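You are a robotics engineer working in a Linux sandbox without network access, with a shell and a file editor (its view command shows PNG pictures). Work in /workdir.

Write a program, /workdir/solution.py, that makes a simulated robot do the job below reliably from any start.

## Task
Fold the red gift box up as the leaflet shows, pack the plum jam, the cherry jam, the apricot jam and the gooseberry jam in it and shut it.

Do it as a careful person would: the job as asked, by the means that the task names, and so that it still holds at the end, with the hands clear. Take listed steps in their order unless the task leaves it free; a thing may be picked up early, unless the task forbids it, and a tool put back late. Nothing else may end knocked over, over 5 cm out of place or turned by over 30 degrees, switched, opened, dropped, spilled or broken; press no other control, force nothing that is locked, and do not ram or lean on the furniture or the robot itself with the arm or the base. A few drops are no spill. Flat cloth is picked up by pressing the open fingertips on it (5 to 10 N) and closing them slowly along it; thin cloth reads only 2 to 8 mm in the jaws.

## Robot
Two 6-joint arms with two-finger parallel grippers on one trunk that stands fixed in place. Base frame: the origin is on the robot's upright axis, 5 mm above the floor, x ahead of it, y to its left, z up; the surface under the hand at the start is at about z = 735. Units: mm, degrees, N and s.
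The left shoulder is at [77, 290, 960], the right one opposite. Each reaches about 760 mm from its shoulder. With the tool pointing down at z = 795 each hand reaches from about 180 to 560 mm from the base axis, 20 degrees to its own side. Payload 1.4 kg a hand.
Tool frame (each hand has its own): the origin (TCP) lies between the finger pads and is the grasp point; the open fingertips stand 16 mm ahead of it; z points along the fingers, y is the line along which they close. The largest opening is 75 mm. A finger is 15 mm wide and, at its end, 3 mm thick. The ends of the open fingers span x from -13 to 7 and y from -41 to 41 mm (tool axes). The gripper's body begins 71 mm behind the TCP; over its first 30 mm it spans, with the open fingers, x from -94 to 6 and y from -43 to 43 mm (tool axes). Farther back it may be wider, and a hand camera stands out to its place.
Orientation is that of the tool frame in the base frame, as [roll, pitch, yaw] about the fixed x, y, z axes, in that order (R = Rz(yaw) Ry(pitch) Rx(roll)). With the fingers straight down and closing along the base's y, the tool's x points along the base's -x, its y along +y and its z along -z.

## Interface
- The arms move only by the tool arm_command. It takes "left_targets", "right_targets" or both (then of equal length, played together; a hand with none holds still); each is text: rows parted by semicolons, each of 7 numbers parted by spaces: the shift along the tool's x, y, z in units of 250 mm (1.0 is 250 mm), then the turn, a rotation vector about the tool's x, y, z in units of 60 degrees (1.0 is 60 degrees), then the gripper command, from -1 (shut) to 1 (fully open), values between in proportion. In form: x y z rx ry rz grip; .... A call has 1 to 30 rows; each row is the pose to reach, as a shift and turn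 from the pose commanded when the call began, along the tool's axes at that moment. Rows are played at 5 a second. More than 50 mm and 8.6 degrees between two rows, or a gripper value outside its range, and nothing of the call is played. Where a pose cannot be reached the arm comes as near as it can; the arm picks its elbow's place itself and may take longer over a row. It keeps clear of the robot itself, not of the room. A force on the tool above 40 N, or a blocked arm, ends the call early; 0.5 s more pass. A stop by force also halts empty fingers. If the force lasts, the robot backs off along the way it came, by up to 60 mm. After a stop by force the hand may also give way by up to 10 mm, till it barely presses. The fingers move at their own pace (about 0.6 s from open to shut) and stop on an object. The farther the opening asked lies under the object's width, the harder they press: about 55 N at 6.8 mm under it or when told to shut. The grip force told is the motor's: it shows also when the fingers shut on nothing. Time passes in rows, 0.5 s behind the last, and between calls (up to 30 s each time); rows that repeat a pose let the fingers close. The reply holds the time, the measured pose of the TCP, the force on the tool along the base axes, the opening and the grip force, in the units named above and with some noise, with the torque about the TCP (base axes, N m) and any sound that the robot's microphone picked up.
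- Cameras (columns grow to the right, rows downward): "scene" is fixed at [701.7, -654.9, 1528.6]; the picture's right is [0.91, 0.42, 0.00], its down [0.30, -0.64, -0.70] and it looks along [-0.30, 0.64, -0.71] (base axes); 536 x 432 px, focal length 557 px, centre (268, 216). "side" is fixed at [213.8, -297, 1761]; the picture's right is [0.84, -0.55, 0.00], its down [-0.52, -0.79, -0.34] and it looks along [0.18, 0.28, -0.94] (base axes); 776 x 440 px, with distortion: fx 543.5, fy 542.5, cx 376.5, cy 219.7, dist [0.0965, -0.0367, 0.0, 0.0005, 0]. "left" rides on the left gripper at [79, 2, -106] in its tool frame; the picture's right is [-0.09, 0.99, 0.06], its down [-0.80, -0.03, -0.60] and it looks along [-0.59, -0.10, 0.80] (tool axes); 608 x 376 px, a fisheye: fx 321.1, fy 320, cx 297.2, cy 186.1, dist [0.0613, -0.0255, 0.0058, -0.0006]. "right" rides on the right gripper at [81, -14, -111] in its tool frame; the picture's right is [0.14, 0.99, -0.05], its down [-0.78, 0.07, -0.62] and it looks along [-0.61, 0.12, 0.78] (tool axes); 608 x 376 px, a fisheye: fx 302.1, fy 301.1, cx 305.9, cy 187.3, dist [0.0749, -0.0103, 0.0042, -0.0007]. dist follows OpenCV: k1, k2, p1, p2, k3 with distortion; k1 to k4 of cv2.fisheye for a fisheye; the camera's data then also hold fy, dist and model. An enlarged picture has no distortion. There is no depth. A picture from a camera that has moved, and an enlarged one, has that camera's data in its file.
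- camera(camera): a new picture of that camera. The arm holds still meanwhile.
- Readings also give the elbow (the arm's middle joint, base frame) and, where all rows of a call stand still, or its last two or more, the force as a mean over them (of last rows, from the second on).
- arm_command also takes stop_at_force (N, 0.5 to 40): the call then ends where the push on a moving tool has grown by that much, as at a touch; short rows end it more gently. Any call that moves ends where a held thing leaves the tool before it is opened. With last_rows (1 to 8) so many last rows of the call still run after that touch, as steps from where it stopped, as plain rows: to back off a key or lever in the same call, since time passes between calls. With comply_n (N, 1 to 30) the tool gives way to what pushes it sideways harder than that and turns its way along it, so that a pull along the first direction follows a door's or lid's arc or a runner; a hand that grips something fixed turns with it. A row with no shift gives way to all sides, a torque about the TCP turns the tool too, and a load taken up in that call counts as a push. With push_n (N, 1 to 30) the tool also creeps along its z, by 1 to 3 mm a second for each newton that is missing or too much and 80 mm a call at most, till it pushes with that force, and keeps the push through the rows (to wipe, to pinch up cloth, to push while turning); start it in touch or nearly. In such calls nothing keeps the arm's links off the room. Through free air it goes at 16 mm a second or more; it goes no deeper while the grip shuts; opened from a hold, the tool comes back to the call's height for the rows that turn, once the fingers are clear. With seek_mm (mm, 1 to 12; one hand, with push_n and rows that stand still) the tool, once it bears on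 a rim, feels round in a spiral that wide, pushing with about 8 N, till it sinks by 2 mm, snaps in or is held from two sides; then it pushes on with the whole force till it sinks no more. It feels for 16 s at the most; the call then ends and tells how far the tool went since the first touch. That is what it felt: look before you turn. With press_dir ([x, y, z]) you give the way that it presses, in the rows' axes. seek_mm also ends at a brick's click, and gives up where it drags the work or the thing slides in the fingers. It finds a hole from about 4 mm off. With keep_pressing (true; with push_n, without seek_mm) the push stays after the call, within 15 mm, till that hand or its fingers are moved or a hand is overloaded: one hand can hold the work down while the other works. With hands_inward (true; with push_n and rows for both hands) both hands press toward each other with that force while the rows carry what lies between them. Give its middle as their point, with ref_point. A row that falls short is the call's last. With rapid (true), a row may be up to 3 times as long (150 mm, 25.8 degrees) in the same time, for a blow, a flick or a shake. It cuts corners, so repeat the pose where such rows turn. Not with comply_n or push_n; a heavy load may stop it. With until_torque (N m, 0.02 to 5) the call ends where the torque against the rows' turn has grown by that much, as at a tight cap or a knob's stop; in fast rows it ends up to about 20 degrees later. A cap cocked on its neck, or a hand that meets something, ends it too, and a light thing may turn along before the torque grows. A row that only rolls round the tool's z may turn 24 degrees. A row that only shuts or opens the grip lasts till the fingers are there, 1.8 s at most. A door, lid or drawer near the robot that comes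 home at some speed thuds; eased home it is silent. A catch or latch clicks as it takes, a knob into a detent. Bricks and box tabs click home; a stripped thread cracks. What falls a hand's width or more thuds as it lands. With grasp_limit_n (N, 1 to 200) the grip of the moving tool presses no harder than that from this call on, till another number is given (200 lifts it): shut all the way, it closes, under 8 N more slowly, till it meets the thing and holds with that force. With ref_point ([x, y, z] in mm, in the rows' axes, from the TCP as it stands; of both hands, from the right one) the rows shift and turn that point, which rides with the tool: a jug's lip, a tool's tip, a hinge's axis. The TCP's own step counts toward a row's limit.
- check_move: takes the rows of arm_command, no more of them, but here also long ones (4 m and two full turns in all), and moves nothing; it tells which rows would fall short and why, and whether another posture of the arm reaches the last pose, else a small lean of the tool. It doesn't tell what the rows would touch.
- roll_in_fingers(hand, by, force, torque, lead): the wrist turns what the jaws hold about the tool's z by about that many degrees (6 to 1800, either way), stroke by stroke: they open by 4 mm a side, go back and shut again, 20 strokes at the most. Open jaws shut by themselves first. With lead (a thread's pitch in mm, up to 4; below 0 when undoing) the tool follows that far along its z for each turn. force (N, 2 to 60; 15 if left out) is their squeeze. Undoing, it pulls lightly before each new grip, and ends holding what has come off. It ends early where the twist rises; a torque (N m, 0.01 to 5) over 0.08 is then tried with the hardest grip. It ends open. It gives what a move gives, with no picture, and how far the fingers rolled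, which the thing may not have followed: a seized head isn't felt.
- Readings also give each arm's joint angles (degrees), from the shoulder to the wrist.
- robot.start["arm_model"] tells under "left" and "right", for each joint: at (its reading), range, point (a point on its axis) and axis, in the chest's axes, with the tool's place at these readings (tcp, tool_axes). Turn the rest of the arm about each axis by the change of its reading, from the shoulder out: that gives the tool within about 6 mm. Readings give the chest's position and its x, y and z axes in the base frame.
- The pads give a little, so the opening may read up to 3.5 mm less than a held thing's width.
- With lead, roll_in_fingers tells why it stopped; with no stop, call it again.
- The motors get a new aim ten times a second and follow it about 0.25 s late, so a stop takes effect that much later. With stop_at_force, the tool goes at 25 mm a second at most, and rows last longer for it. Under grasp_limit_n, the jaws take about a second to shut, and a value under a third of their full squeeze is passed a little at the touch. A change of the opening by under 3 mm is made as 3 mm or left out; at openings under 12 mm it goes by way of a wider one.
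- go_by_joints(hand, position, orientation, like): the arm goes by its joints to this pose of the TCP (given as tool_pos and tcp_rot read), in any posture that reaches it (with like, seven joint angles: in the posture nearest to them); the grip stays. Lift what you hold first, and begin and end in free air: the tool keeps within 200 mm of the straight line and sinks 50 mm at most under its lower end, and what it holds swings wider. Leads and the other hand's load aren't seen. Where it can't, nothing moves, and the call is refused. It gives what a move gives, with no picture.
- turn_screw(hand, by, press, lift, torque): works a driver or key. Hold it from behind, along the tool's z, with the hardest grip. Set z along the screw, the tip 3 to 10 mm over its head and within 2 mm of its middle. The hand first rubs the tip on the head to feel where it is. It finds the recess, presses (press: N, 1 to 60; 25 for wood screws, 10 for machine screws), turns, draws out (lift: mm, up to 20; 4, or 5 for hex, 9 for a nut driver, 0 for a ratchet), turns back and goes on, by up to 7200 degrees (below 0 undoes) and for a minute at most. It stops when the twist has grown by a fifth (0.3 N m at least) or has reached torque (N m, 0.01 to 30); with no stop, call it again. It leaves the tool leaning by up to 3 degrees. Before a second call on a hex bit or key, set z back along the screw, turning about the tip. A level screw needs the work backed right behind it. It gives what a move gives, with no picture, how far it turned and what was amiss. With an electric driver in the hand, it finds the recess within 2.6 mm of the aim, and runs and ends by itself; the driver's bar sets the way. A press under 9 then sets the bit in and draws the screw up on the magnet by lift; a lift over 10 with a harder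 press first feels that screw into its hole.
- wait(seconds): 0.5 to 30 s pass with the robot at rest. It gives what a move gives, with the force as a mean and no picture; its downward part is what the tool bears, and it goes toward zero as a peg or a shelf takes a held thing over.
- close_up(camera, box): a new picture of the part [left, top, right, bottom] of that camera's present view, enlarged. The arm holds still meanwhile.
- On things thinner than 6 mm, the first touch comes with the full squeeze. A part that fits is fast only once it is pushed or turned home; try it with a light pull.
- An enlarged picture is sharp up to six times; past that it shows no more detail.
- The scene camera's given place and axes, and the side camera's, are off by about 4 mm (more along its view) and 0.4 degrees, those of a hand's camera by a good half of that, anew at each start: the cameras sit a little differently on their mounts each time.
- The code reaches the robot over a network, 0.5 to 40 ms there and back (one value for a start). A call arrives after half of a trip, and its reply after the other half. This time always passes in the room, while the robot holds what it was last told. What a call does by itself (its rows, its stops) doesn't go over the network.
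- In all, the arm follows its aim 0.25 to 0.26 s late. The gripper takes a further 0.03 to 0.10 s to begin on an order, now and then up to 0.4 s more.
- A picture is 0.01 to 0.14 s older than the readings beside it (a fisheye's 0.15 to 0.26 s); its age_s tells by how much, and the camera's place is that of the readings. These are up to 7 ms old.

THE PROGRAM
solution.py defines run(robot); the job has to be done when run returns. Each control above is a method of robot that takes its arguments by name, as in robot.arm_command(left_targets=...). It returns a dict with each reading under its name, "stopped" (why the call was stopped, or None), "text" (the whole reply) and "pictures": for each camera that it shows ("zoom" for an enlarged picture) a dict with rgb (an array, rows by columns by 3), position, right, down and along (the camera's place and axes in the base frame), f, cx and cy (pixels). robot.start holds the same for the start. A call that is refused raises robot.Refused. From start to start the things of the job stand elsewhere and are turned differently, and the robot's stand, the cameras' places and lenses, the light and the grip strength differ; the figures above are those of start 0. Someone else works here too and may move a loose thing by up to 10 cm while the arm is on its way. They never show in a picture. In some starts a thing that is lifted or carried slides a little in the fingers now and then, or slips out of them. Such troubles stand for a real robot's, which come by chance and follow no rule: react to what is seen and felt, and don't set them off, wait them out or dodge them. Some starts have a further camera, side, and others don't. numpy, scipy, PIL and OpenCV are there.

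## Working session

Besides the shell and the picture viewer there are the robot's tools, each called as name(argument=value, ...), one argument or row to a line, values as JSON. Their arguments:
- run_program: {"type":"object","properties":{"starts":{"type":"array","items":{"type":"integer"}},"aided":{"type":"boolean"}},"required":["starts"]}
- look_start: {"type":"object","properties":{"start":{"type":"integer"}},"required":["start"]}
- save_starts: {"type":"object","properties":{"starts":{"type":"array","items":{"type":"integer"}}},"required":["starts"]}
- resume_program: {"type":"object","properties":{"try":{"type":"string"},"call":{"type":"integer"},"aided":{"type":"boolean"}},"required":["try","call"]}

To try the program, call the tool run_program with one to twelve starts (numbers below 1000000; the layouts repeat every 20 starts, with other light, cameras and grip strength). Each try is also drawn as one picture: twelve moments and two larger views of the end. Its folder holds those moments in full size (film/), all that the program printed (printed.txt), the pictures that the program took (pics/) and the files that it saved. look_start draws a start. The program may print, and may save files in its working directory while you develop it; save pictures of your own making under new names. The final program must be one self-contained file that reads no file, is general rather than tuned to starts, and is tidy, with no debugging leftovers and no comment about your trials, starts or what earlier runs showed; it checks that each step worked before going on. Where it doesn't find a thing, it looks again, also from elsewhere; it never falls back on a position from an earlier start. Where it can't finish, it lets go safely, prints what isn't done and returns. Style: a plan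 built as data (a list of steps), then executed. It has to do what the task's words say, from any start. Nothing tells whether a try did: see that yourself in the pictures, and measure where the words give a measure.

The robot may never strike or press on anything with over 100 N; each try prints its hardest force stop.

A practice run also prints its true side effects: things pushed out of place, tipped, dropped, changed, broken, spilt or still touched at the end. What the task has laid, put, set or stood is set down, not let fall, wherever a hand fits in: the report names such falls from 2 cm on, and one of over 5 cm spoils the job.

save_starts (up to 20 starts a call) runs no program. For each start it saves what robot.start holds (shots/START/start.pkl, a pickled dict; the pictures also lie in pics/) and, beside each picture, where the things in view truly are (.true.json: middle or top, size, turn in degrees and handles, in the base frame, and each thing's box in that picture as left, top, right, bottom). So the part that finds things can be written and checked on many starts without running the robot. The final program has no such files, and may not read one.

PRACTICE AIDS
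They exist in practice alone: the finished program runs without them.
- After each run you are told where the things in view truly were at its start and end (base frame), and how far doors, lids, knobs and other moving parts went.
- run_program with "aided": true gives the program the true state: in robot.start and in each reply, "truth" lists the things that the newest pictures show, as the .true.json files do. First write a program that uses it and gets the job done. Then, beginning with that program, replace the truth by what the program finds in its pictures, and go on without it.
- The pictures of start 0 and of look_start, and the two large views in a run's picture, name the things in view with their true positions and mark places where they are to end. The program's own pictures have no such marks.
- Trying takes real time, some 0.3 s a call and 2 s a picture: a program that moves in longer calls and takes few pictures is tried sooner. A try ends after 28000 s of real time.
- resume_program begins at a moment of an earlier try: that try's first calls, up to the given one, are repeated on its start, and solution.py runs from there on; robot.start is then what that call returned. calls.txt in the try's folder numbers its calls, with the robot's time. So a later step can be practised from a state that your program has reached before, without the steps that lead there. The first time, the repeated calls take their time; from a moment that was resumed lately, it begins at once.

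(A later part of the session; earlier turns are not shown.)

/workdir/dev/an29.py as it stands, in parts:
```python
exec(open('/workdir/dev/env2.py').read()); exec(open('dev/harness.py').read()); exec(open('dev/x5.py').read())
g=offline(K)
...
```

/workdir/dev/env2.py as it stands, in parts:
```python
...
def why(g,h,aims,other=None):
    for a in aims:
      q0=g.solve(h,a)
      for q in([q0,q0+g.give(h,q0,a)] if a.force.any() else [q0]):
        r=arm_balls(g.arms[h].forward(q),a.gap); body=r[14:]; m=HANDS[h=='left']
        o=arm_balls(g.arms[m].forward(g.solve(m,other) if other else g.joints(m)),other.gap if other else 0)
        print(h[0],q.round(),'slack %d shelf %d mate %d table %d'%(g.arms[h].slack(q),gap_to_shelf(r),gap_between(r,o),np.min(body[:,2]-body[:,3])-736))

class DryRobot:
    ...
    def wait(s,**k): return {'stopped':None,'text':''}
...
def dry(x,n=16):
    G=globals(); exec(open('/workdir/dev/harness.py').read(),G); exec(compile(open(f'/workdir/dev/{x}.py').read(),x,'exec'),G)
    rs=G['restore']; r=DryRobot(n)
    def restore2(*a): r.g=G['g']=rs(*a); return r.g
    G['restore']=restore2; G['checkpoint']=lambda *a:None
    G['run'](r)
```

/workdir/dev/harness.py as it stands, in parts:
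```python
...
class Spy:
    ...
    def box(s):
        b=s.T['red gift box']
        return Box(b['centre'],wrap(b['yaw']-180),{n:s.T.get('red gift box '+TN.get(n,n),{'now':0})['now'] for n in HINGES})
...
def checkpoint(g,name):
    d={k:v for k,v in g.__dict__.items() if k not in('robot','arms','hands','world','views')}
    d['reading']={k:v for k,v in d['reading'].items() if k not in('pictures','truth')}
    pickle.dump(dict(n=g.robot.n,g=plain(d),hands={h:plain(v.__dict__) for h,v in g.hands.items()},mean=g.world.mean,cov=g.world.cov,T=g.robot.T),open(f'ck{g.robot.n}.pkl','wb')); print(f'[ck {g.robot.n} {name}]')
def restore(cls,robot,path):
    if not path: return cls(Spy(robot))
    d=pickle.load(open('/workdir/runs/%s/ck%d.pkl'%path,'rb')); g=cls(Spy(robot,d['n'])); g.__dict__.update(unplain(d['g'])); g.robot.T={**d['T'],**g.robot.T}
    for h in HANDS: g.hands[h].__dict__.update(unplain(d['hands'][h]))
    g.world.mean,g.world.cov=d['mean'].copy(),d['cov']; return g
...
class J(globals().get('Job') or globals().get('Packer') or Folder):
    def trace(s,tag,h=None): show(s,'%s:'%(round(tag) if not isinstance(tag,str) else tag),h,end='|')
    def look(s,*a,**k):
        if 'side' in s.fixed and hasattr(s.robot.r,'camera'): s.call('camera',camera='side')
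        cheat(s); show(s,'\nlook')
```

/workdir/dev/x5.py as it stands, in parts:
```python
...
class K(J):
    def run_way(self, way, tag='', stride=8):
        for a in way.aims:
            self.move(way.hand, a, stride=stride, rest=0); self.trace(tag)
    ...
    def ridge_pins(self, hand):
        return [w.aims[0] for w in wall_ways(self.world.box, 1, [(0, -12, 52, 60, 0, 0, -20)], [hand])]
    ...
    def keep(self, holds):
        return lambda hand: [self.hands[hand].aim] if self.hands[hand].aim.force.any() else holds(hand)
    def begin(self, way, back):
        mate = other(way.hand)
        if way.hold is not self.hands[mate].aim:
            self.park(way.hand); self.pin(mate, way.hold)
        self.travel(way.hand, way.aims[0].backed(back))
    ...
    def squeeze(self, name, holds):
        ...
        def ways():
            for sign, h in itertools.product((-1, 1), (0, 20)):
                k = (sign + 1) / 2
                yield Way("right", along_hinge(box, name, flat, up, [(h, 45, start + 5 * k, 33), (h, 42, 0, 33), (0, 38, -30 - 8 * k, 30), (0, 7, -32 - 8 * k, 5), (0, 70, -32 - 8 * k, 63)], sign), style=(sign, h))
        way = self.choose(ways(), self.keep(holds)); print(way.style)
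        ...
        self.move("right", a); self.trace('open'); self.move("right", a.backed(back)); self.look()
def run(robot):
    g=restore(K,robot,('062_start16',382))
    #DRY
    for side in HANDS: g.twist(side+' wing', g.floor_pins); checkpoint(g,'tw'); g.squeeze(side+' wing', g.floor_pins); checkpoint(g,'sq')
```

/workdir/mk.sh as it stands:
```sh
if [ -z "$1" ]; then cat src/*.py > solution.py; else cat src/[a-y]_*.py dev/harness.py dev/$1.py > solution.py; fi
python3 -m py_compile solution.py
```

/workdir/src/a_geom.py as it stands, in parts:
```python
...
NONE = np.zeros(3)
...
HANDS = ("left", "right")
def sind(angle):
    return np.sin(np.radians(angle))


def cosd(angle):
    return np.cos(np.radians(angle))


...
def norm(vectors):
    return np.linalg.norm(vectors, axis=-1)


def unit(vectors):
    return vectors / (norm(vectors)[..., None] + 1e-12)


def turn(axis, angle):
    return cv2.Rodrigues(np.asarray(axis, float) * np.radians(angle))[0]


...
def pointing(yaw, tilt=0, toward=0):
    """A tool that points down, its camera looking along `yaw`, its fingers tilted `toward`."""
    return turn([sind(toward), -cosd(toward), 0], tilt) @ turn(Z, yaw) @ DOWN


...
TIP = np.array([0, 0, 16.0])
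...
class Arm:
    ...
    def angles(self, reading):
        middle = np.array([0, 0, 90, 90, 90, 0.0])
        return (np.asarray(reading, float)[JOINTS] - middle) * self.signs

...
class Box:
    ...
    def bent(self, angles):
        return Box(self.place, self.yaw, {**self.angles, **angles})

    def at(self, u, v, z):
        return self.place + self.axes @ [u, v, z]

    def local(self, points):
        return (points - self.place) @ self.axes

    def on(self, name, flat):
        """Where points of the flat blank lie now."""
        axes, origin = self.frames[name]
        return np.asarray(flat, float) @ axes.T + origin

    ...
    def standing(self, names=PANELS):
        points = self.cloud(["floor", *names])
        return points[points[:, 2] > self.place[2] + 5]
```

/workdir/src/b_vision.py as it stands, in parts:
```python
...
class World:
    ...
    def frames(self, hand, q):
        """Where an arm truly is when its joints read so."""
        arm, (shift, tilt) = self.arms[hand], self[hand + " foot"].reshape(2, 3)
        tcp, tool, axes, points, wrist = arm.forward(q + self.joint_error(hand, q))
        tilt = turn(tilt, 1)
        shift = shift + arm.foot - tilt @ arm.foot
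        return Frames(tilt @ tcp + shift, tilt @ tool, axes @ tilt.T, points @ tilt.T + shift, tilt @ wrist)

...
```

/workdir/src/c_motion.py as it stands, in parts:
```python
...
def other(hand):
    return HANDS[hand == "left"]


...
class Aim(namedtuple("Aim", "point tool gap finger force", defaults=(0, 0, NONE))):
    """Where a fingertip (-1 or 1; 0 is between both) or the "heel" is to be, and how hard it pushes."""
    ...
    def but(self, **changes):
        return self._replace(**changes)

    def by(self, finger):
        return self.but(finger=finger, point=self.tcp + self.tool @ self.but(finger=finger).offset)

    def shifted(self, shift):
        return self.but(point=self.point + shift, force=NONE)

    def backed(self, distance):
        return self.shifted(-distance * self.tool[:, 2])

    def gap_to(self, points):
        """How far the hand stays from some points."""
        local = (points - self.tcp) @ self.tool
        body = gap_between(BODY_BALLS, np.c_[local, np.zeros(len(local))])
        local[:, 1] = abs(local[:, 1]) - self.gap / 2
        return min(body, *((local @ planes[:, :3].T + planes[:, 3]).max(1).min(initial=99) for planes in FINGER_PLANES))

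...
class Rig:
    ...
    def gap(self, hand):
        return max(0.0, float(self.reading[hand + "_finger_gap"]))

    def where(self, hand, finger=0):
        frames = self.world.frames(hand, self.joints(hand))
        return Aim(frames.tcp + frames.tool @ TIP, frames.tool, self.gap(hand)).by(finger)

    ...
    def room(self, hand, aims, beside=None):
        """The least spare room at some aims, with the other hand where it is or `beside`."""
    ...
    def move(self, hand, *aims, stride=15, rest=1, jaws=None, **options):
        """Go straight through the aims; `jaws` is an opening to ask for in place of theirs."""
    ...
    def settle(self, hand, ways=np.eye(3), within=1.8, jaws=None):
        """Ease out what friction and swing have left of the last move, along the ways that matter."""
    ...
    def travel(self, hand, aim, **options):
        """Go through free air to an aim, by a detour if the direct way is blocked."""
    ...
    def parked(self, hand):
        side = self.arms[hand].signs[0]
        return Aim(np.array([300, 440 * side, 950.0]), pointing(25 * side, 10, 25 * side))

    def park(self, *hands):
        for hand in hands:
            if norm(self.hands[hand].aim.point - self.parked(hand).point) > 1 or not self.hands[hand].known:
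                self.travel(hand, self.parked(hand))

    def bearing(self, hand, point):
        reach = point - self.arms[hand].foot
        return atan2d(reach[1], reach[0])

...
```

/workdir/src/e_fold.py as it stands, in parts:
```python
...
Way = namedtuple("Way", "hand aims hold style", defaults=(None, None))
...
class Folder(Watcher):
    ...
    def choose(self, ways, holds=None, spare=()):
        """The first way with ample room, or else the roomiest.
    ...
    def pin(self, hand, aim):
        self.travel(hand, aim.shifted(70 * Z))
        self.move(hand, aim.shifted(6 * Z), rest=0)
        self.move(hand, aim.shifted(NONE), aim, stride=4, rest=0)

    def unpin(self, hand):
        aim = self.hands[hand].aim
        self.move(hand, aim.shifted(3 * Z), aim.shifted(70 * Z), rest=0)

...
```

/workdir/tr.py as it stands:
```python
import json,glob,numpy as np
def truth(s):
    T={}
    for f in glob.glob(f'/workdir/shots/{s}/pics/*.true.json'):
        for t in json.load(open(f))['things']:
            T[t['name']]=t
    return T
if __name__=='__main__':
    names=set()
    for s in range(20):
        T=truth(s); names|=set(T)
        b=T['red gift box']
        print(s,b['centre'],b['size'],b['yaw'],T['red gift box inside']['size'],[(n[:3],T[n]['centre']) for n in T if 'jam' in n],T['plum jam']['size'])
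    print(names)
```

resume_program(
  try="062_start16",
  call=382,
  aided=true,
)

```text
start 16: the program ran to its end; ended at 744 s after 60 calls; force stops 0; side effects: jam box is still touched; picture: runs/063_start16/film.png
truly, at the start (base frame, mm): red gift box middle [386.0, -31.0, 736.0], turned 179.0 degrees; plum jam middle [597.0, -182.0, 763.0], turned 37.0 degrees; red gift box inside top [386.0, -33.0, 738.0], turned 179.0 degrees; cherry jam middle [645.0, -10.0, 763.0], turned -122.0 degrees; apricot jam middle [617.0, -100.0, 763.0], turned 0.0 degrees; gooseberry jam middle [566.0, -290.0, 763.0], turned -155.0 degrees; red gift box right front ear middle [272.0, 74.0, 736.0], turned to -0.0 degrees (shut 90.0, open 0.0); red gift box lid middle [381.0, -230.0, 736.0], turned to 0.0 degrees (shut 90.0, open 0.0); red gift box right side middle [269.0, -28.0, 736.0], turned to 0.0 degrees (shut 90.0, open 0.0); red gift box back wall middle [384.0, -133.0, 736.0], turned to -0.0 degrees (shut 90.0, open 0.0); red gift box left lid wing middle [488.0, -236.0, 736.0], turned to 0.0 degrees (shut 90.0, open 0.0); red gift box lid flap middle [379.0, -323.0, 736.0], turned to 0.0 degrees (shut 90.0, open 0.0); red gift box right lid wing middle [275.0, -231.0, 736.0], turned to 0.0 degrees (shut 90.0, open 0.0); red gift box front wall middle [389.0, 71.0, 736.0], turned to -0.0 degrees (shut 90.0, open 0.0); red gift box wall top middle [390.0, 100.0, 736.0], turned to -0.0 degrees (shut 90.0, open 0.0); red gift box left back ear middle [501.0, -136.0, 736.0], turned to 0.0 degrees (shut 90.0, open 0.0)
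truly, at the end (base frame, mm): red gift box middle [355.0, -27.0, 736.0], turned 176.0 degrees; plum jam middle [597.0, -182.0, 763.0], turned 37.0 degrees; red gift box inside top [355.0, -29.0, 738.0], turned 176.0 degrees; cherry jam middle [645.0, -10.0, 763.0], turned -122.0 degrees; apricot jam middle [617.0, -100.0, 763.0], turned 0.0 degrees; gooseberry jam middle [566.0, -290.0, 763.0], turned -155.0 degrees; red gift box inner wall middle [360.0, 42.0, 762.0], turned to 90.4 degrees (shut 90.0, open 0.0); red gift box front wall middle [360.0, 49.0, 762.0], turned to 89.4 degrees (shut 90.0, open 0.0); red gift box wall top middle [360.0, 46.0, 788.0], turned to 88.8 degrees (shut 90.0, open 0.0); red gift box right side middle [263.0, -20.0, 762.0], turned to 89.5 degrees (shut 90.0, open 0.0); red gift box lid flap middle [342.0, -195.0, 926.0], turned to 11.4 degrees (shut 90.0, open 0.0); red gift box right back ear middle [286.0, -91.0, 762.0], turned to 98.6 degrees (shut 90.0, open 0.0); red gift box left side middle [446.0, -34.0, 762.0], turned to 89.3 degrees (shut 90.0, open 0.0); red gift box back wall middle [348.0, -122.0, 754.0], turned to 44.6 degrees (shut 90.0, open 0.0); red gift box left back ear middle [413.0, -101.0, 762.0], turned to 98.2 degrees (shut 90.0, open 0.0); red gift box right lid wing middle [256.0, -142.0, 849.0], turned to 81.6 degrees (shut 90.0, open 0.0)
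truly, parts that move: red gift box right front ear turns from 90 (shut) to 0 (open) degrees: -0 at the start, -0 to -0 on the way, -0 at the end; red gift box lid turns from 90 (shut) to 0 (open) degrees: 0 at the start, 0 to 48.5 on the way, 24.4 at the end; red gift box right side turns from 90 (shut) to 0 (open) degrees: 0 at the start, 0 to 89.6 on the way, 89.5 at the end; red gift box back wall turns from 90 (shut) to 0 (open) degrees: -0 at the start, -0.1 to 90.8 on the way, 44.6 at the end; red gift box left lid wing turns from 90 (shut) to 0 (open) degrees: 0 at the start, 0 to 159.7 on the way, 90.6 at the end; red gift box lid flap turns from 90 (shut) to 0 (open) degrees: 0 at the start, 0 to 19.1 on the way, 11.4 at the end; red gift box right lid wing turns from 90 (shut) to 0 (open) degrees: 0 at the start, 0 to 145.9 on the way, 81.6 at the end; red gift box front wall turns from 90 (shut) to 0 (open) degrees: -0 at the start, -0 to 90.5 on the way, 89.4 at the end

look box=351,-24,-1 front=89 top=89 inner=90 back=45 lid=24 flap=19 LS=89 LFE=90 LBE=99 RS=90 RFE=90 RBE=99
35
: |: back=44|: back=45 flap=9 LW=12|: back=42 lid=25 flap=12 LW=50|: lid=26 flap=14 LW=96|: back=43 lid=25 flap=10 LW=106|: back=44 lid=24 flap=2 LW=117|: back=47 lid=22 flap=11 LW=96|: lid=24 LW=69|[ck 401 tw]

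look LW=60
(-1, 0)
sq: box=351,-25,-1|sq: lid=23 LW=79|sq: back=46 LW=109|sq: lid=24 flap=12 LW=159|open: LW=91|
look 
[ck 414 sq]

look 
45
: |: back=45|: flap=7 RW=13|: back=41 lid=28 flap=10 RW=50|: box=354,-27,-4 back=46 lid=22 flap=11 LBE=98 RW=95|: RW=104|: lid=23 flap=4 RW=114|: flap=11 RW=94|: RW=67|[ck 432 tw]

look RW=59
(1, 0)
sq: |sq: RW=69|sq: box=355,-27,-4 back=43 lid=26 RW=94|sq: back=40 lid=32 flap=9 RW=136|open: back=43 lid=24 flap=11 RW=82|
look back=45
[ck 442 sq]
```

```bash
cd /workdir && python3 - <<'E'
s=open('dev/x5.py').read()
s=s.replace("(0, 38, -30 - 8 * k, 30), (0, 7, -32 - 8 * k, 5), (0, 70, -32 - 8 * k, 63)","(0, 38, -30 - 26 * k, 30), (0, 0, -32 - 26 * k, 1.5), (0, 70, -32 - 26 * k, 63)")
s=s[:s.index('def run(')]+'''    def fold_flap(self):
        self.look(); box = self.world.box; a = box.angles
        def aim(gap, flip, **angles):
            shape = box.bent(angles); axes = shape.frames["flap"][0]
            x, z = -flip * axes[:, 0], axes[:, 1]
            return Aim(shape.on("flap", [0, -282, 0]), np.column_stack([x, np.cross(z, x), z]), gap)
        back = dict(back=a["back"] - 7, lid=a["lid"] - 7)
        ways = [Way("right", [aim(50, f), aim(4, f), aim(4, f, flap=45), aim(4, f, flap=80, **back), aim(4, f, flap=118, **back), aim(4, f, flap=85, back=a["back"]+6, lid=a["lid"]+6), aim(4, f, flap=58), aim(40, f, flap=58)]) for f in (1, -1)]
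        way = self.choose(ways, self.keep(self.ridge_pins))
        self.begin(way, 60); self.run_way(way); self.move("right", way.aims[-1].backed(50)); self.look()
    def shut(self):
        self.look(); box = self.world.box; out = box.axes[:, 1]
        def straddle(outer, inner, finger, force=NONE):
            y = unit(outer - inner); sign = np.sign(y @ out); x = -box.axes[:, 0]
            return Aim((outer + inner) / 2, np.column_stack([x, sign * y, np.cross(x, sign * y)]), norm(outer - inner)).by(finger * sign).but(force=force)
        def lid(angle, s, off=2): return box.bent(dict(back=90, lid=angle)).on("lid", [0, -127.8 - s, -off])
        def flap(angle, bend, r=28): return box.bent(dict(back=90, lid=angle, flap=bend)).on("flap", [0, -270.7 - r, -2])
        R = [straddle(box.at(0, -79, z), lid(angle, s), 1, f * out) for z, angle, s, f in ((28, 30, 54, 7), (36, 45, 60, 8), (40, 56, 64, 8), (40, 56, 64, 0), (40, 66, 66, 0))]
        R = [R[0].shifted(-115 * out), R[0].shifted(-50 * out)] + R
        rest = box.angles["flap"]
        L = [straddle(flap(66, bend), lid(66, 118, off), 1, -f * out) for bend, off, f in ((rest - 20, 14, 0), (70, 8, 1), (90, 5, 2), (110, 2, 3))]
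        L += [straddle(flap(78, 110), lid(78, 118), 1, -3 * out), straddle(box.at(0, 88, 72), lid(78, 118), -1, -2 * Z)]
        L += [L[-1].but(point=lid(90, 118), force=-f * Z) for f in (5, 15)]
        print([round(self.room("right", [a])) for a in R], [round(self.room("left", [a], R[-1])) for a in L])
        self.travel("right", R[0].shifted(40 * Z - 20 * out))
        for a in R[:-1]: self.move("right", a, stride=8, rest=0); self.trace('R', "right")
        self.move("left", self.hands["left"].aim.shifted(3 * Z), self.hands["left"].aim.backed(70))
        self.move("right", R[-1], stride=8); self.trace('R', 'right'); self.look(); checkpoint(self, 'half')
        self.move("left", L[0].shifted(25 * Z + 40 * out), L[0].shifted(15 * Z))
        for a in L: self.move("left", a, stride=6, rest=0); self.trace('L', "left")
        self.move("right", R[-1].shifted(-15 * out + 70 * Z)); self.trace('off')
        self.unpin("left"); self.look(); self.park(*HANDS); self.wait(20); self.look()
def run(robot):
    g=restore(K,robot,('063_start16',442))
    g.unpin('left'); g.squeeze('right wing', g.ridge_pins); g.fold_flap(); checkpoint(g,'flap')
    #DRY
    g.shut()
'''
open('dev/x5.py','w').write(s)
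E
cat > dev/an28.py <<'E'
exec(open('/workdir/dev/env2.py').read())
src=open('dev/x5.py').read().replace("#DRY","g.robot.T['red gift box lid flap']['now']=57")
open('dev/xt.py','w').write(src); dry('xt')
E
sh mk.sh x5; python3 dev/an28.py
```

```text
look box=355,-27,-4 front=89 top=89 inner=90 back=45 lid=24 flap=11 LS=89 LFE=90 LBE=98 LW=91 RS=90 RFE=90 RBE=99 RW=82
(1, 0)
sq: |sq: |sq: |sq: |open: |
look 

look Traceback (most recent call last):
  File "/workdir/dev/an28.py", line 3, in <module>
    open('dev/xt.py','w').write(src); dry('xt')
                                      ~~~^^^^^^
  File "<string>", line 40, in dry
  File "xt", line 121, in run
  File "xt", line 95, in fold_flap
  File "/workdir/src/e_fold.py", line 91, in choose
    raise NoRoom("the arms have no room for it")
NoRoom: the arms have no room for it
```

```bash
cd /workdir && cat > dev/an28.py <<'E'
exec(open('/workdir/dev/env2.py').read())
src=open('dev/x5.py').read().replace("#DRY","g.robot.T['red gift box lid flap']['now']=57").replace("        way = self.choose(ways, self.keep","        why(self,'right',ways[0].aims,self.hands['left'].aim)\n        way = self.choose(ways, self.keep")
open('dev/xt.py','w').write(src); dry('xt')
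E
python3 dev/an28.py 2>&1 | grep '^r \|look r'
```

```text
r [-13.  11.  13. -30.  11. -17.] slack 27 shelf 45 mate 238 table 169
r [-13.  11.  13. -30.  11. -17.] slack 27 shelf 45 mate 255 table 169
r [-29.  27.  -5. -11. -18. -35.] slack 8 shelf 45 mate 211 table 169
r [-32.  38.  -6.  -3. -32. -46.] slack 1 shelf 45 mate 151 table 169
r [-38.  72. -30.  36. -45. -81.] slack -37 shelf 45 mate 45 table 71
r [-44.  87. -76.  59. -38. -76.] slack -60 shelf 45 mate 14 table 130
r [-34.  36. -13.  -1. -26. -44.] slack -1 shelf 45 mate 170 table 169
r [-34.  36. -13.  -1. -26. -44.] slack -1 shelf 45 mate 170 table 169
```

```bash
cd /workdir && python3 - <<'E'
s=open('dev/x5.py').read()
s=s.replace("x, z = -flip * axes[:, 0], axes[:, 1]","x, z = -axes[:, 0], axes[:, 1]").replace("np.column_stack([x, np.cross(z, x), z]), gap)\n        back =","np.column_stack([x, np.cross(z, x), z]) @ turn(Y, -flip), gap)\n        back =").replace("for f in (1, -1)]","for f in (35, 25, 45)]")
open('dev/x5.py','w').write(s)
E
python3 dev/an28.py 2>&1 | tail -22
```

```text
sq: |sq: |sq: |sq: |open: |
look 

look 
r [-22. -20.  46. -64.  -6. -26.] slack 38 shelf 45 mate 239 table 169
r [-22. -20.  46. -64.  -6. -26.] slack 38 shelf 45 mate 255 table 169
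r [-42.   1.  29. -45. -38. -34.] slack 42 shelf 45 mate 210 table 169
r [-44.  15.  28. -39. -52. -37.] slack 35 shelf 45 mate 155 table 169
r [-50.  54.   5.  11. -67. -76.] slack -13 shelf 18 mate 39 table 73
r [-56.  55. -14.  21. -61. -73.] slack -22 shelf 45 mate 19 table 133
r [-46.  12.  21. -34. -47. -39.] slack 32 shelf 45 mate 174 table 169
r [-46.  12.  21. -34. -47. -39.] slack 32 shelf 45 mate 174 table 169
Traceback (most recent call last):
  File "/workdir/dev/an28.py", line 3, in <module>
    open('dev/xt.py','w').write(src); dry('xt')
                                      ~~~^^^^^^
  File "<string>", line 40, in dry
  File "xt", line 122, in run
  File "xt", line 96, in fold_flap
  File "/workdir/src/e_fold.py", line 91, in choose
    raise NoRoom("the arms have no room for it")
NoRoom: the arms have no room for it
```

```bash
cd /workdir && python3 - <<'E'
s=open('dev/x5.py').read()
a=s.index('        back = dict(back=a'); b=s.index('        way = self.choose(ways, self.keep')
s=s[:a]+'''        ways = [Way("right", [aim(50, f), aim(4, f), aim(4, f, back=38, lid=8, flap=60), aim(4, f, back=36, lid=6, flap=108), aim(4, f, back=46, lid=20, flap=75), aim(4, f, back=53, lid=29, flap=55), aim(40, f, back=50, lid=27, flap=55)]) for f in (20, 30, 40)]
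'''+s[b:]
open('dev/x5.py','w').write(s)
E
sh mk.sh x5; python3 dev/an28.py 2>&1 | tail -16
```

```text
look 
L:  l(-3,87,94 g57)|L:  l(3,72,98 g50)|L:  l(3,60,94 g43)|L:  l(3,49,94 g34)|L:  l(-4,57,52 g34)|L:  l(-2,45,66 g50)|L:  l(-4,59,29 g50)|L:  l(-9,75,6 g50)|off: |
look 
Traceback (most recent call last):
  File "/workdir/dev/an28.py", line 3, in <module>
    open('dev/xt.py','w').write(src); dry('xt')
                                      ~~~^^^^^^
  File "<string>", line 40, in dry
  File "xt", line 123, in run
  File "xt", line 118, in shut
  File "/workdir/src/c_motion.py", line 249, in park
    self.travel(hand, self.parked(hand))
    ~~~~~~~~~~~^^^^^^^^^^^^^^^^^^^^^^^^^
  File "/workdir/src/c_motion.py", line 223, in travel
    raise NoRoom(f"no free way for the {hand} arm")
NoRoom: no free way for the right arm
```

```bash
cd /workdir && python3 dev/an28.py 2>&1 | grep '^\[\|^r '
```

```text
r [-17.  -7.  32. -50.   3. -23.] slack 47 shelf 45 mate 239 table 169
r [-17.  -7.  32. -50.   3. -23.] slack 47 shelf 45 mate 255 table 169
r [-24.   1.  33. -48. -21. -23.] slack 45 shelf 45 mate 255 table 169
r [-40.  37.  12. -16. -53. -51.] slack 14 shelf 45 mate 102 table 126
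r [-44.  34.  -0.  -7. -46. -51.] slack 4 shelf 45 mate 116 table 169
r [-47.  37. -13.   0. -42. -53.] slack -2 shelf 45 mate 106 table 169
r [-45.  30.  -4.  -8. -40. -48.] slack 6 shelf 45 mate 137 table 169
[29, 29, 29, 29, 29, 29, 29] [24, 26, 23, 22, 29, 29, 27, 27]
```

resume_program(
  try="063_start16",
  call=442,
  aided=true,
)

```text
start 16: the program ran to its end; ended at 861 s after 60 calls; force stops 0; side effects: none; picture: runs/064_start16/film.png
truly, at the start (base frame, mm): red gift box middle [386.0, -31.0, 736.0], turned 179.0 degrees; plum jam middle [597.0, -182.0, 763.0], turned 37.0 degrees; red gift box inside top [386.0, -33.0, 738.0], turned 179.0 degrees; cherry jam middle [645.0, -10.0, 763.0], turned -122.0 degrees; apricot jam middle [617.0, -100.0, 763.0], turned 0.0 degrees; gooseberry jam middle [566.0, -290.0, 763.0], turned -155.0 degrees; red gift box right front ear middle [272.0, 74.0, 736.0], turned to -0.0 degrees (shut 90.0, open 0.0); red gift box lid middle [381.0, -230.0, 736.0], turned to 0.0 degrees (shut 90.0, open 0.0); red gift box right side middle [269.0, -28.0, 736.0], turned to 0.0 degrees (shut 90.0, open 0.0); red gift box back wall middle [384.0, -133.0, 736.0], turned to -0.0 degrees (shut 90.0, open 0.0); red gift box left lid wing middle [488.0, -236.0, 736.0], turned to 0.0 degrees (shut 90.0, open 0.0); red gift box lid flap middle [379.0, -323.0, 736.0], turned to 0.0 degrees (shut 90.0, open 0.0); red gift box right lid wing middle [275.0, -231.0, 736.0], turned to 0.0 degrees (shut 90.0, open 0.0); red gift box front wall middle [389.0, 71.0, 736.0], turned to -0.0 degrees (shut 90.0, open 0.0); red gift box wall top middle [390.0, 100.0, 736.0], turned to -0.0 degrees (shut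 90.0, open 0.0); red gift box left back ear middle [501.0, -136.0, 736.0], turned to 0.0 degrees (shut 90.0, open 0.0)
truly, at the end (base frame, mm): red gift box middle [354.0, -20.0, 736.0], turned 176.0 degrees; plum jam middle [597.0, -182.0, 763.0], turned 37.0 degrees; red gift box inside top [353.0, -21.0, 738.0], turned 176.0 degrees; cherry jam middle [645.0, -10.0, 763.0], turned -122.0 degrees; apricot jam middle [617.0, -100.0, 763.0], turned 0.0 degrees; gooseberry jam middle [566.0, -290.0, 763.0], turned -155.0 degrees; red gift box lid middle [347.0, -113.0, 846.0], turned to 51.0 degrees (shut 90.0, open 0.0); red gift box lid flap middle [350.0, -82.0, 930.0], turned to 37.3 degrees (shut 90.0, open 0.0); red gift box right lid wing middle [265.0, -88.0, 845.0], turned to 98.4 degrees (shut 90.0, open 0.0); red gift box left lid wing middle [435.0, -99.0, 845.0], turned to 90.3 degrees (shut 90.0, open 0.0); red gift box back wall middle [347.0, -112.0, 756.0], turned to 51.3 degrees (shut 90.0, open 0.0); red gift box right back ear middle [286.0, -89.0, 762.0], turned to 89.7 degrees (shut 90.0, open 0.0); red gift box left back ear middle [412.0, -97.0, 762.0], turned to 89.9 degrees (shut 90.0, open 0.0); red gift box wall top middle [358.0, 54.0, 787.0], turned to 89.9 degrees (shut 90.0, open 0.0); red gift box front wall middle [359.0, 57.0, 762.0], turned to 89.4 degrees (shut 90.0, open 0.0)
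truly, parts that move: red gift box right front ear turns from 90 (shut) to 0 (open) degrees: -0 at the start, -0 to 90.1 on the way, 89.6 at the end; red gift box lid turns from 90 (shut) to 0 (open) degrees: 0 at the start, 0 to 87.8 on the way, 51 at the end; red gift box right side turns from 90 (shut) to 0 (open) degrees: 0 at the start, 0 to 89.5 on the way, 89.5 at the end; red gift box back wall turns from 90 (shut) to 0 (open) degrees: -0 at the start, -0 to 90.8 on the way, 51.3 at the end; red gift box left lid wing turns from 90 (shut) to 0 (open) degrees: 0 at the start, 0 to 159.7 on the way, 90.3 at the end; red gift box lid flap turns from 90 (shut) to 0 (open) degrees: 0 at the start, 0 to 97.6 on the way, 37.3 at the end; red gift box right lid wing turns from 90 (shut) to 0 (open) degrees: 0 at the start, 0 to 172 on the way, 98.4 at the end; red gift box front wall turns from 90 (shut) to 0 (open) degrees: -0 at the start, -0 to 90.5 on the way, 89.4 at the end

look box=355,-27,-4 front=89 top=89 inner=90 back=45 lid=24 flap=11 LS=89 LFE=90 LBE=98 LW=91 RS=90 RFE=90 RBE=99 RW=82
(1, 0)
sq: front=90 top=90 back=44|sq: |sq: box=355,-28,-4 top=89 flap=12 RW=124|sq: back=45 lid=26 flap=9 RW=172|open: box=355,-27,-4 back=43 lid=24 flap=12 LW=90 RW=99|
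look back=44

look 
: |: |: back=28 lid=25 flap=46|: back=22 lid=26 flap=98|: back=43 flap=69|: back=55 lid=27 flap=52|: back=44 lid=25 flap=50|
look flap=49
[ck 475 flap]

look 
[29, 29, 29, 29, 29, 29, 29] [21, 26, 23, 22, 29, 29, 27, 27]
R:  r(-7,-190,27 g75)|R: back=63 lid=27 RW=98 r(-4,-127,26 g75)|R: box=355,-27,-4 tilt1 back=91 lid=28 r(-6,-73,29 g75)|R: box=355,-27,-4 tilt4 top=91 lid=39 r(-1,-69,37 g75)|R: box=355,-26,-4 tilt5 inner=89 lid=51 LBE=99 r(-1,-68,39 g75)|R: box=355,-26,-4 tilt2 lid=52 r(-3,-77,39 g75)|R: box=358,-13,-3 front=89 top=90 lid=55 r(-5,-85,43 g75)|
look 
[ck 486 half]
L: box=358,-15,-3 lid=59 flap=57 l(-1,76,111 g57)|L: box=354,-30,-2 lid=67 flap=60 l(1,84,89 g50)|L: box=354,-31,-2 back=89 lid=68 flap=72 l(0,77,84 g43)|L: box=355,-31,-2 back=86 lid=73 flap=83 LBE=96 RBE=96 l(-1,68,81 g35)|L: box=355,-33,-3 front=90 lid=77 flap=88 LBE=91 RBE=91 l(0,69,64 g35)|L: box=355,-33,-4 front=89 back=90 lid=78 flap=49 LBE=90 RBE=90 l(2,43,76 g50)|L: box=353,-29,-3 lid=87 flap=24 l(4,48,57 g50)|L: lid=88 flap=16 l(4,48,55 g50)|off: front=90|
look box=354,-25,-3 front=89 back=84 lid=66 flap=37

look box=354,-20,-4 back=51 lid=51
```

```bash
cd /workdir && python3 - <<'E'
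s=open('dev/x5.py').read()
a=s.index('    def shut(self)')
s=s[:a]+'''    def pack(self, name, u, v):
        self.look(); box = self.world.box; t = self.robot.T[name + ' jam']; c = np.array(t['centre']); d, _, h = t['size']
        ring = np.array([[cosd(a) * d / 2, sind(a) * d / 2, z] for a in range(0, 360, 30) for z in (0, h / 2)])
        others = np.vstack([np.array(o['centre']) + ring for n, o in self.robot.T.items() if n.endswith(' jam') and n != name + ' jam'])
        near = np.vstack([others, box.standing()])
        def best(hand, tilt, centre, gap):
            rated = []
            for off in (0, 15, -15, 30, -30, 45, -45):
                yaw = self.bearing(hand, centre) + off; tool = pointing(yaw, tilt, yaw)
                aim = Aim(centre + 4 * Z + tool @ TIP, tool, gap)
                rated.append((min(self.room(hand, [aim, aim.shifted(75 * Z)], self.parked(other(hand))), aim.gap_to(near), 8), -len(rated), aim))
            return max(rated)
        plans = []
        for tilt, hand in itertools.product((20, 27, 35, 42), HANDS):
            pick, place = best(hand, tilt, c, 75), best(hand, tilt, box.at(u, v, 1.5 + h / 2), d + 10)
            plans.append((min(pick[0], place[0]), -len(plans), hand, tilt, pick[2], place[2]))
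        room, _, hand, tilt, pick, place = max(plans); print(name, hand, tilt, room)
        self.park(other(hand)); self.travel(hand, pick.backed(80)); self.move(hand, pick, stride=10); self.settle(hand)
        self.move(hand, pick, jaws=0, rest=4, grasp_limit_n=30); g = self.gap(hand); print('gap', g)
        self.carrying = name
        self.move(hand, pick.shifted(65 * Z), place.shifted(70 * Z), place.shifted(10 * Z), jaws=0); self.settle(hand, jaws=0)
        self.move(hand, place.but(force=-3 * Z), jaws=0, stride=4, rest=2); print('gap', self.gap(hand), box.local(self.where(hand).tcp))
        self.carrying = None
        self.move(hand, place, rest=2, grasp_limit_n=200); self.move(hand, place.shifted(70 * Z)); t = self.robot.T[name + ' jam']; print(box.local(np.array(t['centre'])), t['tilt'])
    def shut(self):
        self.look(); box = self.world.box; out = box.axes[:, 1]
        def straddle(outer, inner, finger, force=NONE):
            y = unit(outer - inner); sign = np.sign(y @ out); x = -box.axes[:, 0]
            return Aim((outer + inner) / 2, np.column_stack([x, sign * y, np.cross(x, sign * y)]), norm(outer - inner)).by(finger * sign).but(force=force)
        def lid(angle, s, off=2): return box.bent(dict(back=90, lid=angle)).on("lid", [0, -127.8 - s, -off])
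        def flap(angle, bend, r=28): return box.bent(dict(back=90, lid=angle, flap=bend)).on("flap", [0, -270.7 - r, -2])
        R = [straddle(box.at(0, -79, z), lid(angle, s), 1, f * out) for z, angle, s, f in ((28, 30, 54, 4), (36, 45, 60, 5), (40, 58, 64, 4))]
        R = [R[0].shifted(-115 * out), R[0].shifted(-50 * out)] + R
        self.park("right"); self.pin("left", self.ridge_pins("left")[0])
        self.travel("right", R[0].shifted(40 * Z - 20 * out))
        for a in R: self.move("right", a, stride=8, rest=0); self.trace('R', "right")
        self.move("right", straddle(box.at(0, -81, 40), lid(60, 65), -1, 1 * out - 2.5 * Z)); self.trace('R', "right")
        self.move("left", self.hands["left"].aim.shifted(3 * Z), self.hands["left"].aim.backed(70))
        self.look(); box = self.world.box; out = box.axes[:, 1]
        hold = straddle(box.at(0, -79, 40), lid(66, 66), -1, 1 * out - 2.5 * Z)
        self.move("right", hold, stride=8); self.settle("right"); self.trace('R', 'right'); self.look(); box = self.world.box; checkpoint(self, 'half')
        rest = box.angles["flap"]
        L = [straddle(flap(66, bend), lid(66, 118, off), 1, -f * out) for bend, off, f in ((rest - 20, 14, 0), (70, 8, 1), (90, 5, 3), (112, 2, 5))]
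        self.move("left", L[0].shifted(25 * Z + 40 * out), L[0].shifted(15 * Z))
        for a in L: self.move("left", a, stride=6, rest=0); self.trace('L', "left")
        self.move("right", hold.by(-hold.finger).but(force=5 * out)); self.trace('R', 'right')
        push = 5
        for _ in range(4):
            short = (self.where("left", a.finger).point - a.point - self.where("right", -hold.finger).point + hold.by(-hold.finger).point) @ out
            print('short %.1f' % short, end=' ')
            if short < 2: break
            push += 1.5; self.move("left", a.but(force=-push * out)); self.trace('L', 'left')
        L = [straddle(flap(78, 112), lid(78, 118), 1, -push * out - 2 * Z), straddle(box.at(0, 88, 72), lid(78, 118), -1, -2 * Z)]
        L += [L[-1].but(point=lid(90, 118), force=-f * Z) for f in (5, 15)]
        for k, a in enumerate(L):
            self.move("left", a, stride=6, rest=0); self.trace('L', "left")
            if k == 0: self.move("right", hold.shifted(-5 * out))
        self.move("right", hold.shifted(-15 * out + 70 * Z)); self.trace('off'); checkpoint(self, 'down')
        self.unpin("left"); self.look(); self.park(*HANDS); self.wait(20); self.look()
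def run(robot):
    g=restore(K,robot,('064_start16',475))
    g.unpin('left')
    for n, u, v in (('plum', 28, -26), ('cherry', 28, 24), ('apricot', -28, 24), ('gooseberry', -28, -26)): g.pack(n, u, v)
    checkpoint(g,'packed')
    #DRY
    g.shut()
'''
open('dev/x5.py','w').write(s)
E
sh mk.sh x5; python3 dev/an28.py 2>&1 | cut -c1-200
```

```text
look box=355,-27,-4 front=90 top=89 inner=90 back=44 lid=25 flap=49 LS=89 LFE=90 LBE=98 LW=90 RS=90 RFE=90 RBE=99 RW=99
plum right 27 7.630144848910753
gap 0.0
gap 0.0 [ 16.5 -36.5  10. ]
[ 253.6 -138.7   26.8] 0

look 
cherry right 42 0.33810315659007584
gap 0.0
gap 0.0 [15.7 10.7  6.5]
[288.   36.5  26.8] 0

look 
apricot right 27 8
gap 0.0
gap 0.0 [-38.5   9.4   9.1]
[267.1 -55.4  26.8] 0

look 
gooseberry right 20 8
gap 0.0
gap 0.0 [-37.5 -37.3  12.5]
[ 231.1 -248.8   26.8] 0

look flap=57
R:  r(-6,-187,26 g75)|R:  r(-1,-123,34 g75)|R:  r(-7,-70,28 g75)|R:  r(4,-62,50 g73)|R:  r(5,-59,55 g73)|R:  r(1,-20,83 g75)|
look 
R:  r(-1,-14,75 g74)|
look 
L:  l(-3,87,94 g57)|L:  l(3,72,98 g50)|L:  l(4,55,96 g43)|L:  l(2,41,97 g33)|R:  r(2,-55,46 g74)|short -40.6 L:  l(-6,55,48 g33)|L:  l(-2,45,66 g50)|L:  l(-4,59,29 g50)|L:  l(-9,75,6 g50)|off: |
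look 
Traceback (most recent call last):
  File "/workdir/dev/an28.py", line 3, in <module>
    open('dev/xt.py','w').write(src); dry('xt')
                                      ~~~^^^^^^
  File "<string>", line 40, in dry
  File "xt", line 162, in run
  File "xt", line 155, in shut
  File "/workdir/src/c_motion.py", line 249, in park
    self.travel(hand, self.parked(hand))
    ~~~~~~~~~~~^^^^^^^^^^^^^^^^^^^^^^^^^
  File "/workdir/src/c_motion.py", line 223, in travel
    raise NoRoom(f"no free way for the {hand} arm")
NoRoom: no free way for the right arm
```

resume_program(
  try="064_start16",
  call=475,
  aided=true,
)

```text
start 16: the program crashed; ended at 843 s after 26 calls; force stops 0; side effects: none; picture: runs/065_start16/film.png
truly, at the start (base frame, mm): red gift box middle [386.0, -31.0, 736.0], turned 179.0 degrees; plum jam middle [597.0, -182.0, 763.0], turned 37.0 degrees; red gift box inside top [386.0, -33.0, 738.0], turned 179.0 degrees; cherry jam middle [645.0, -10.0, 763.0], turned -122.0 degrees; apricot jam middle [617.0, -100.0, 763.0], turned 0.0 degrees; gooseberry jam middle [566.0, -290.0, 763.0], turned -155.0 degrees; red gift box right front ear middle [272.0, 74.0, 736.0], turned to -0.0 degrees (shut 90.0, open 0.0); red gift box lid middle [381.0, -230.0, 736.0], turned to 0.0 degrees (shut 90.0, open 0.0); red gift box right side middle [269.0, -28.0, 736.0], turned to 0.0 degrees (shut 90.0, open 0.0); red gift box back wall middle [384.0, -133.0, 736.0], turned to -0.0 degrees (shut 90.0, open 0.0); red gift box left lid wing middle [488.0, -236.0, 736.0], turned to 0.0 degrees (shut 90.0, open 0.0); red gift box lid flap middle [379.0, -323.0, 736.0], turned to 0.0 degrees (shut 90.0, open 0.0);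 red gift box right lid wing middle [275.0, -231.0, 736.0], turned to 0.0 degrees (shut 90.0, open 0.0); red gift box front wall middle [389.0, 71.0, 736.0], turned to -0.0 degrees (shut 90.0, open 0.0); red gift box wall top middle [390.0, 100.0, 736.0], turned to -0.0 degrees (shut 90.0, open 0.0); red gift box left back ear middle [501.0, -136.0, 736.0], turned to 0.0 degrees (shut 90.0, open 0.0)
truly, at the end (base frame, mm): red gift box middle [311.0, -29.0, 736.0], turned 165.0 degrees; plum jam middle [376.0, -54.0, 759.0], turned 76.0 degrees; red gift box inside top [310.0, -30.0, 738.0], turned 165.0 degrees; cherry jam middle [641.0, -11.0, 763.0], turned -121.0 degrees; apricot jam middle [617.0, -100.0, 763.0], turned 0.0 degrees; gooseberry jam middle [566.0, -290.0, 763.0], turned -155.0 degrees; jam board middle [613.0, -151.0, 739.0], turned -106.0 degrees; gift box leaflet middle [832.0, -73.0, 868.0], turned -97.0 degrees; red gift box left side middle [400.0, -53.0, 762.0], turned to 88.9 degrees (shut 90.0, open 0.0); red gift box left back ear middle [354.0, -112.0, 762.0], turned to 98.1 degrees (shut 90.0, open 0.0); red gift box wall top middle [330.0, 42.0, 788.0], turned to 86.6 degrees (shut 90.0, open 0.0); red gift box front wall middle [331.0, 46.0, 762.0], turned to 89.4 degrees (shut 90.0, open 0.0); red gift box inner wall middle [329.0, 39.0, 763.0], turned to 92.6 degrees (shut 90.0, open 0.0); red gift box left lid wing middle [360.0, -181.0, 844.0], turned to 90.2 degrees (shut 90.0, open 0.0); red gift box back wall middle [286.0, -122.0, 753.0], turned to 39.0 degrees (shut 90.0, open 0.0); red gift box right front ear middle [269.0, 58.0, 762.0], turned to 89.6 degrees (shut 90.0, open 0.0)
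truly, parts that move: red gift box right front ear turns from 90 (shut) to 0 (open) degrees: -0 at the start, -0 to 90 on the way, 89.6 at the end; red gift box lid turns from 90 (shut) to 0 (open) degrees: 0 at the start, 0 to 27.4 on the way, 23.1 at the end; red gift box right side turns from 90 (shut) to 0 (open) degrees: 0 at the start, 0 to 89.5 on the way, 89.5 at the end; red gift box back wall turns from 90 (shut) to 0 (open) degrees: -0 at the start, -0 to 44.6 on the way, 39 at the end; red gift box left lid wing turns from 90 (shut) to 0 (open) degrees: 0 at the start, 0 to 90.3 on the way, 90.2 at the end; red gift box lid flap turns from 90 (shut) to 0 (open) degrees: 0 at the start, 0 to 97.6 on the way, 49.1 at the end; red gift box right lid wing turns from 90 (shut) to 0 (open) degrees: 0 at the start, 0 to 172 on the way, 98.5 at the end; red gift box front wall turns from 90 (shut) to 0 (open) degrees: -0 at the start, -0 to 90.5 on the way, 89.4 at the end

look box=355,-27,-4 front=89 top=89 inner=90 back=44 lid=25 flap=49 LS=89 LFE=90 LBE=98 LW=90 RS=90 RFE=90 RBE=99 RW=98
plum right 27 7.630144848910753
gap 41.0
gap 40.3 [ 40.8 -24.1  55.3]
[ 23.3 -28.3  22.8] 90

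look box=311,-29,-15 top=87 inner=93 back=39 lid=23 RBE=89
cherry right 42 -3.181085472622847
gap 40.3
Traceback (most recent call last):
  File "solution.py", line 1321, in run
    for n, u, v in (('plum', 28, -26), ('cherry', 28, 24), ('apricot', -28, 24), ('gooseberry', -28, -26)): g.pack(n, u, v)
                                                                                                            ~~~~~~^^^^^^^^^
  File "solution.py", line 1279, in pack
    self.move(hand, pick.shifted(65 * Z), place.shifted(70 * Z), place.shifted(10 * Z), jaws=0); self.settle(hand, jaws=0)
    ~~~~~~~~~^^^^^^^^^^^^^^^^^^^^^^^^^^^^^^^^^^^^^^^^^^^^^^^^^^^^^^^^^^^^^^^^^^^^^^^^^^^^^^^^^^
  File "solution.py", line 791, in move
    self.play(hand, rows + rows[-1:] * rest, **options)
    ~~~~~~~~~^^^^^^^^^^^^^^^^^^^^^^^^^^^^^^^^^^^^^^^^^^
  File "solution.py", line 773, in play
    raise Trouble(f"the {hand} arm stopped: {stop}")
<run_path>.Trouble: the right arm stopped: stopped in row 8 (right hand): the held thing left the tool; the commanded pose is now the measured one
```

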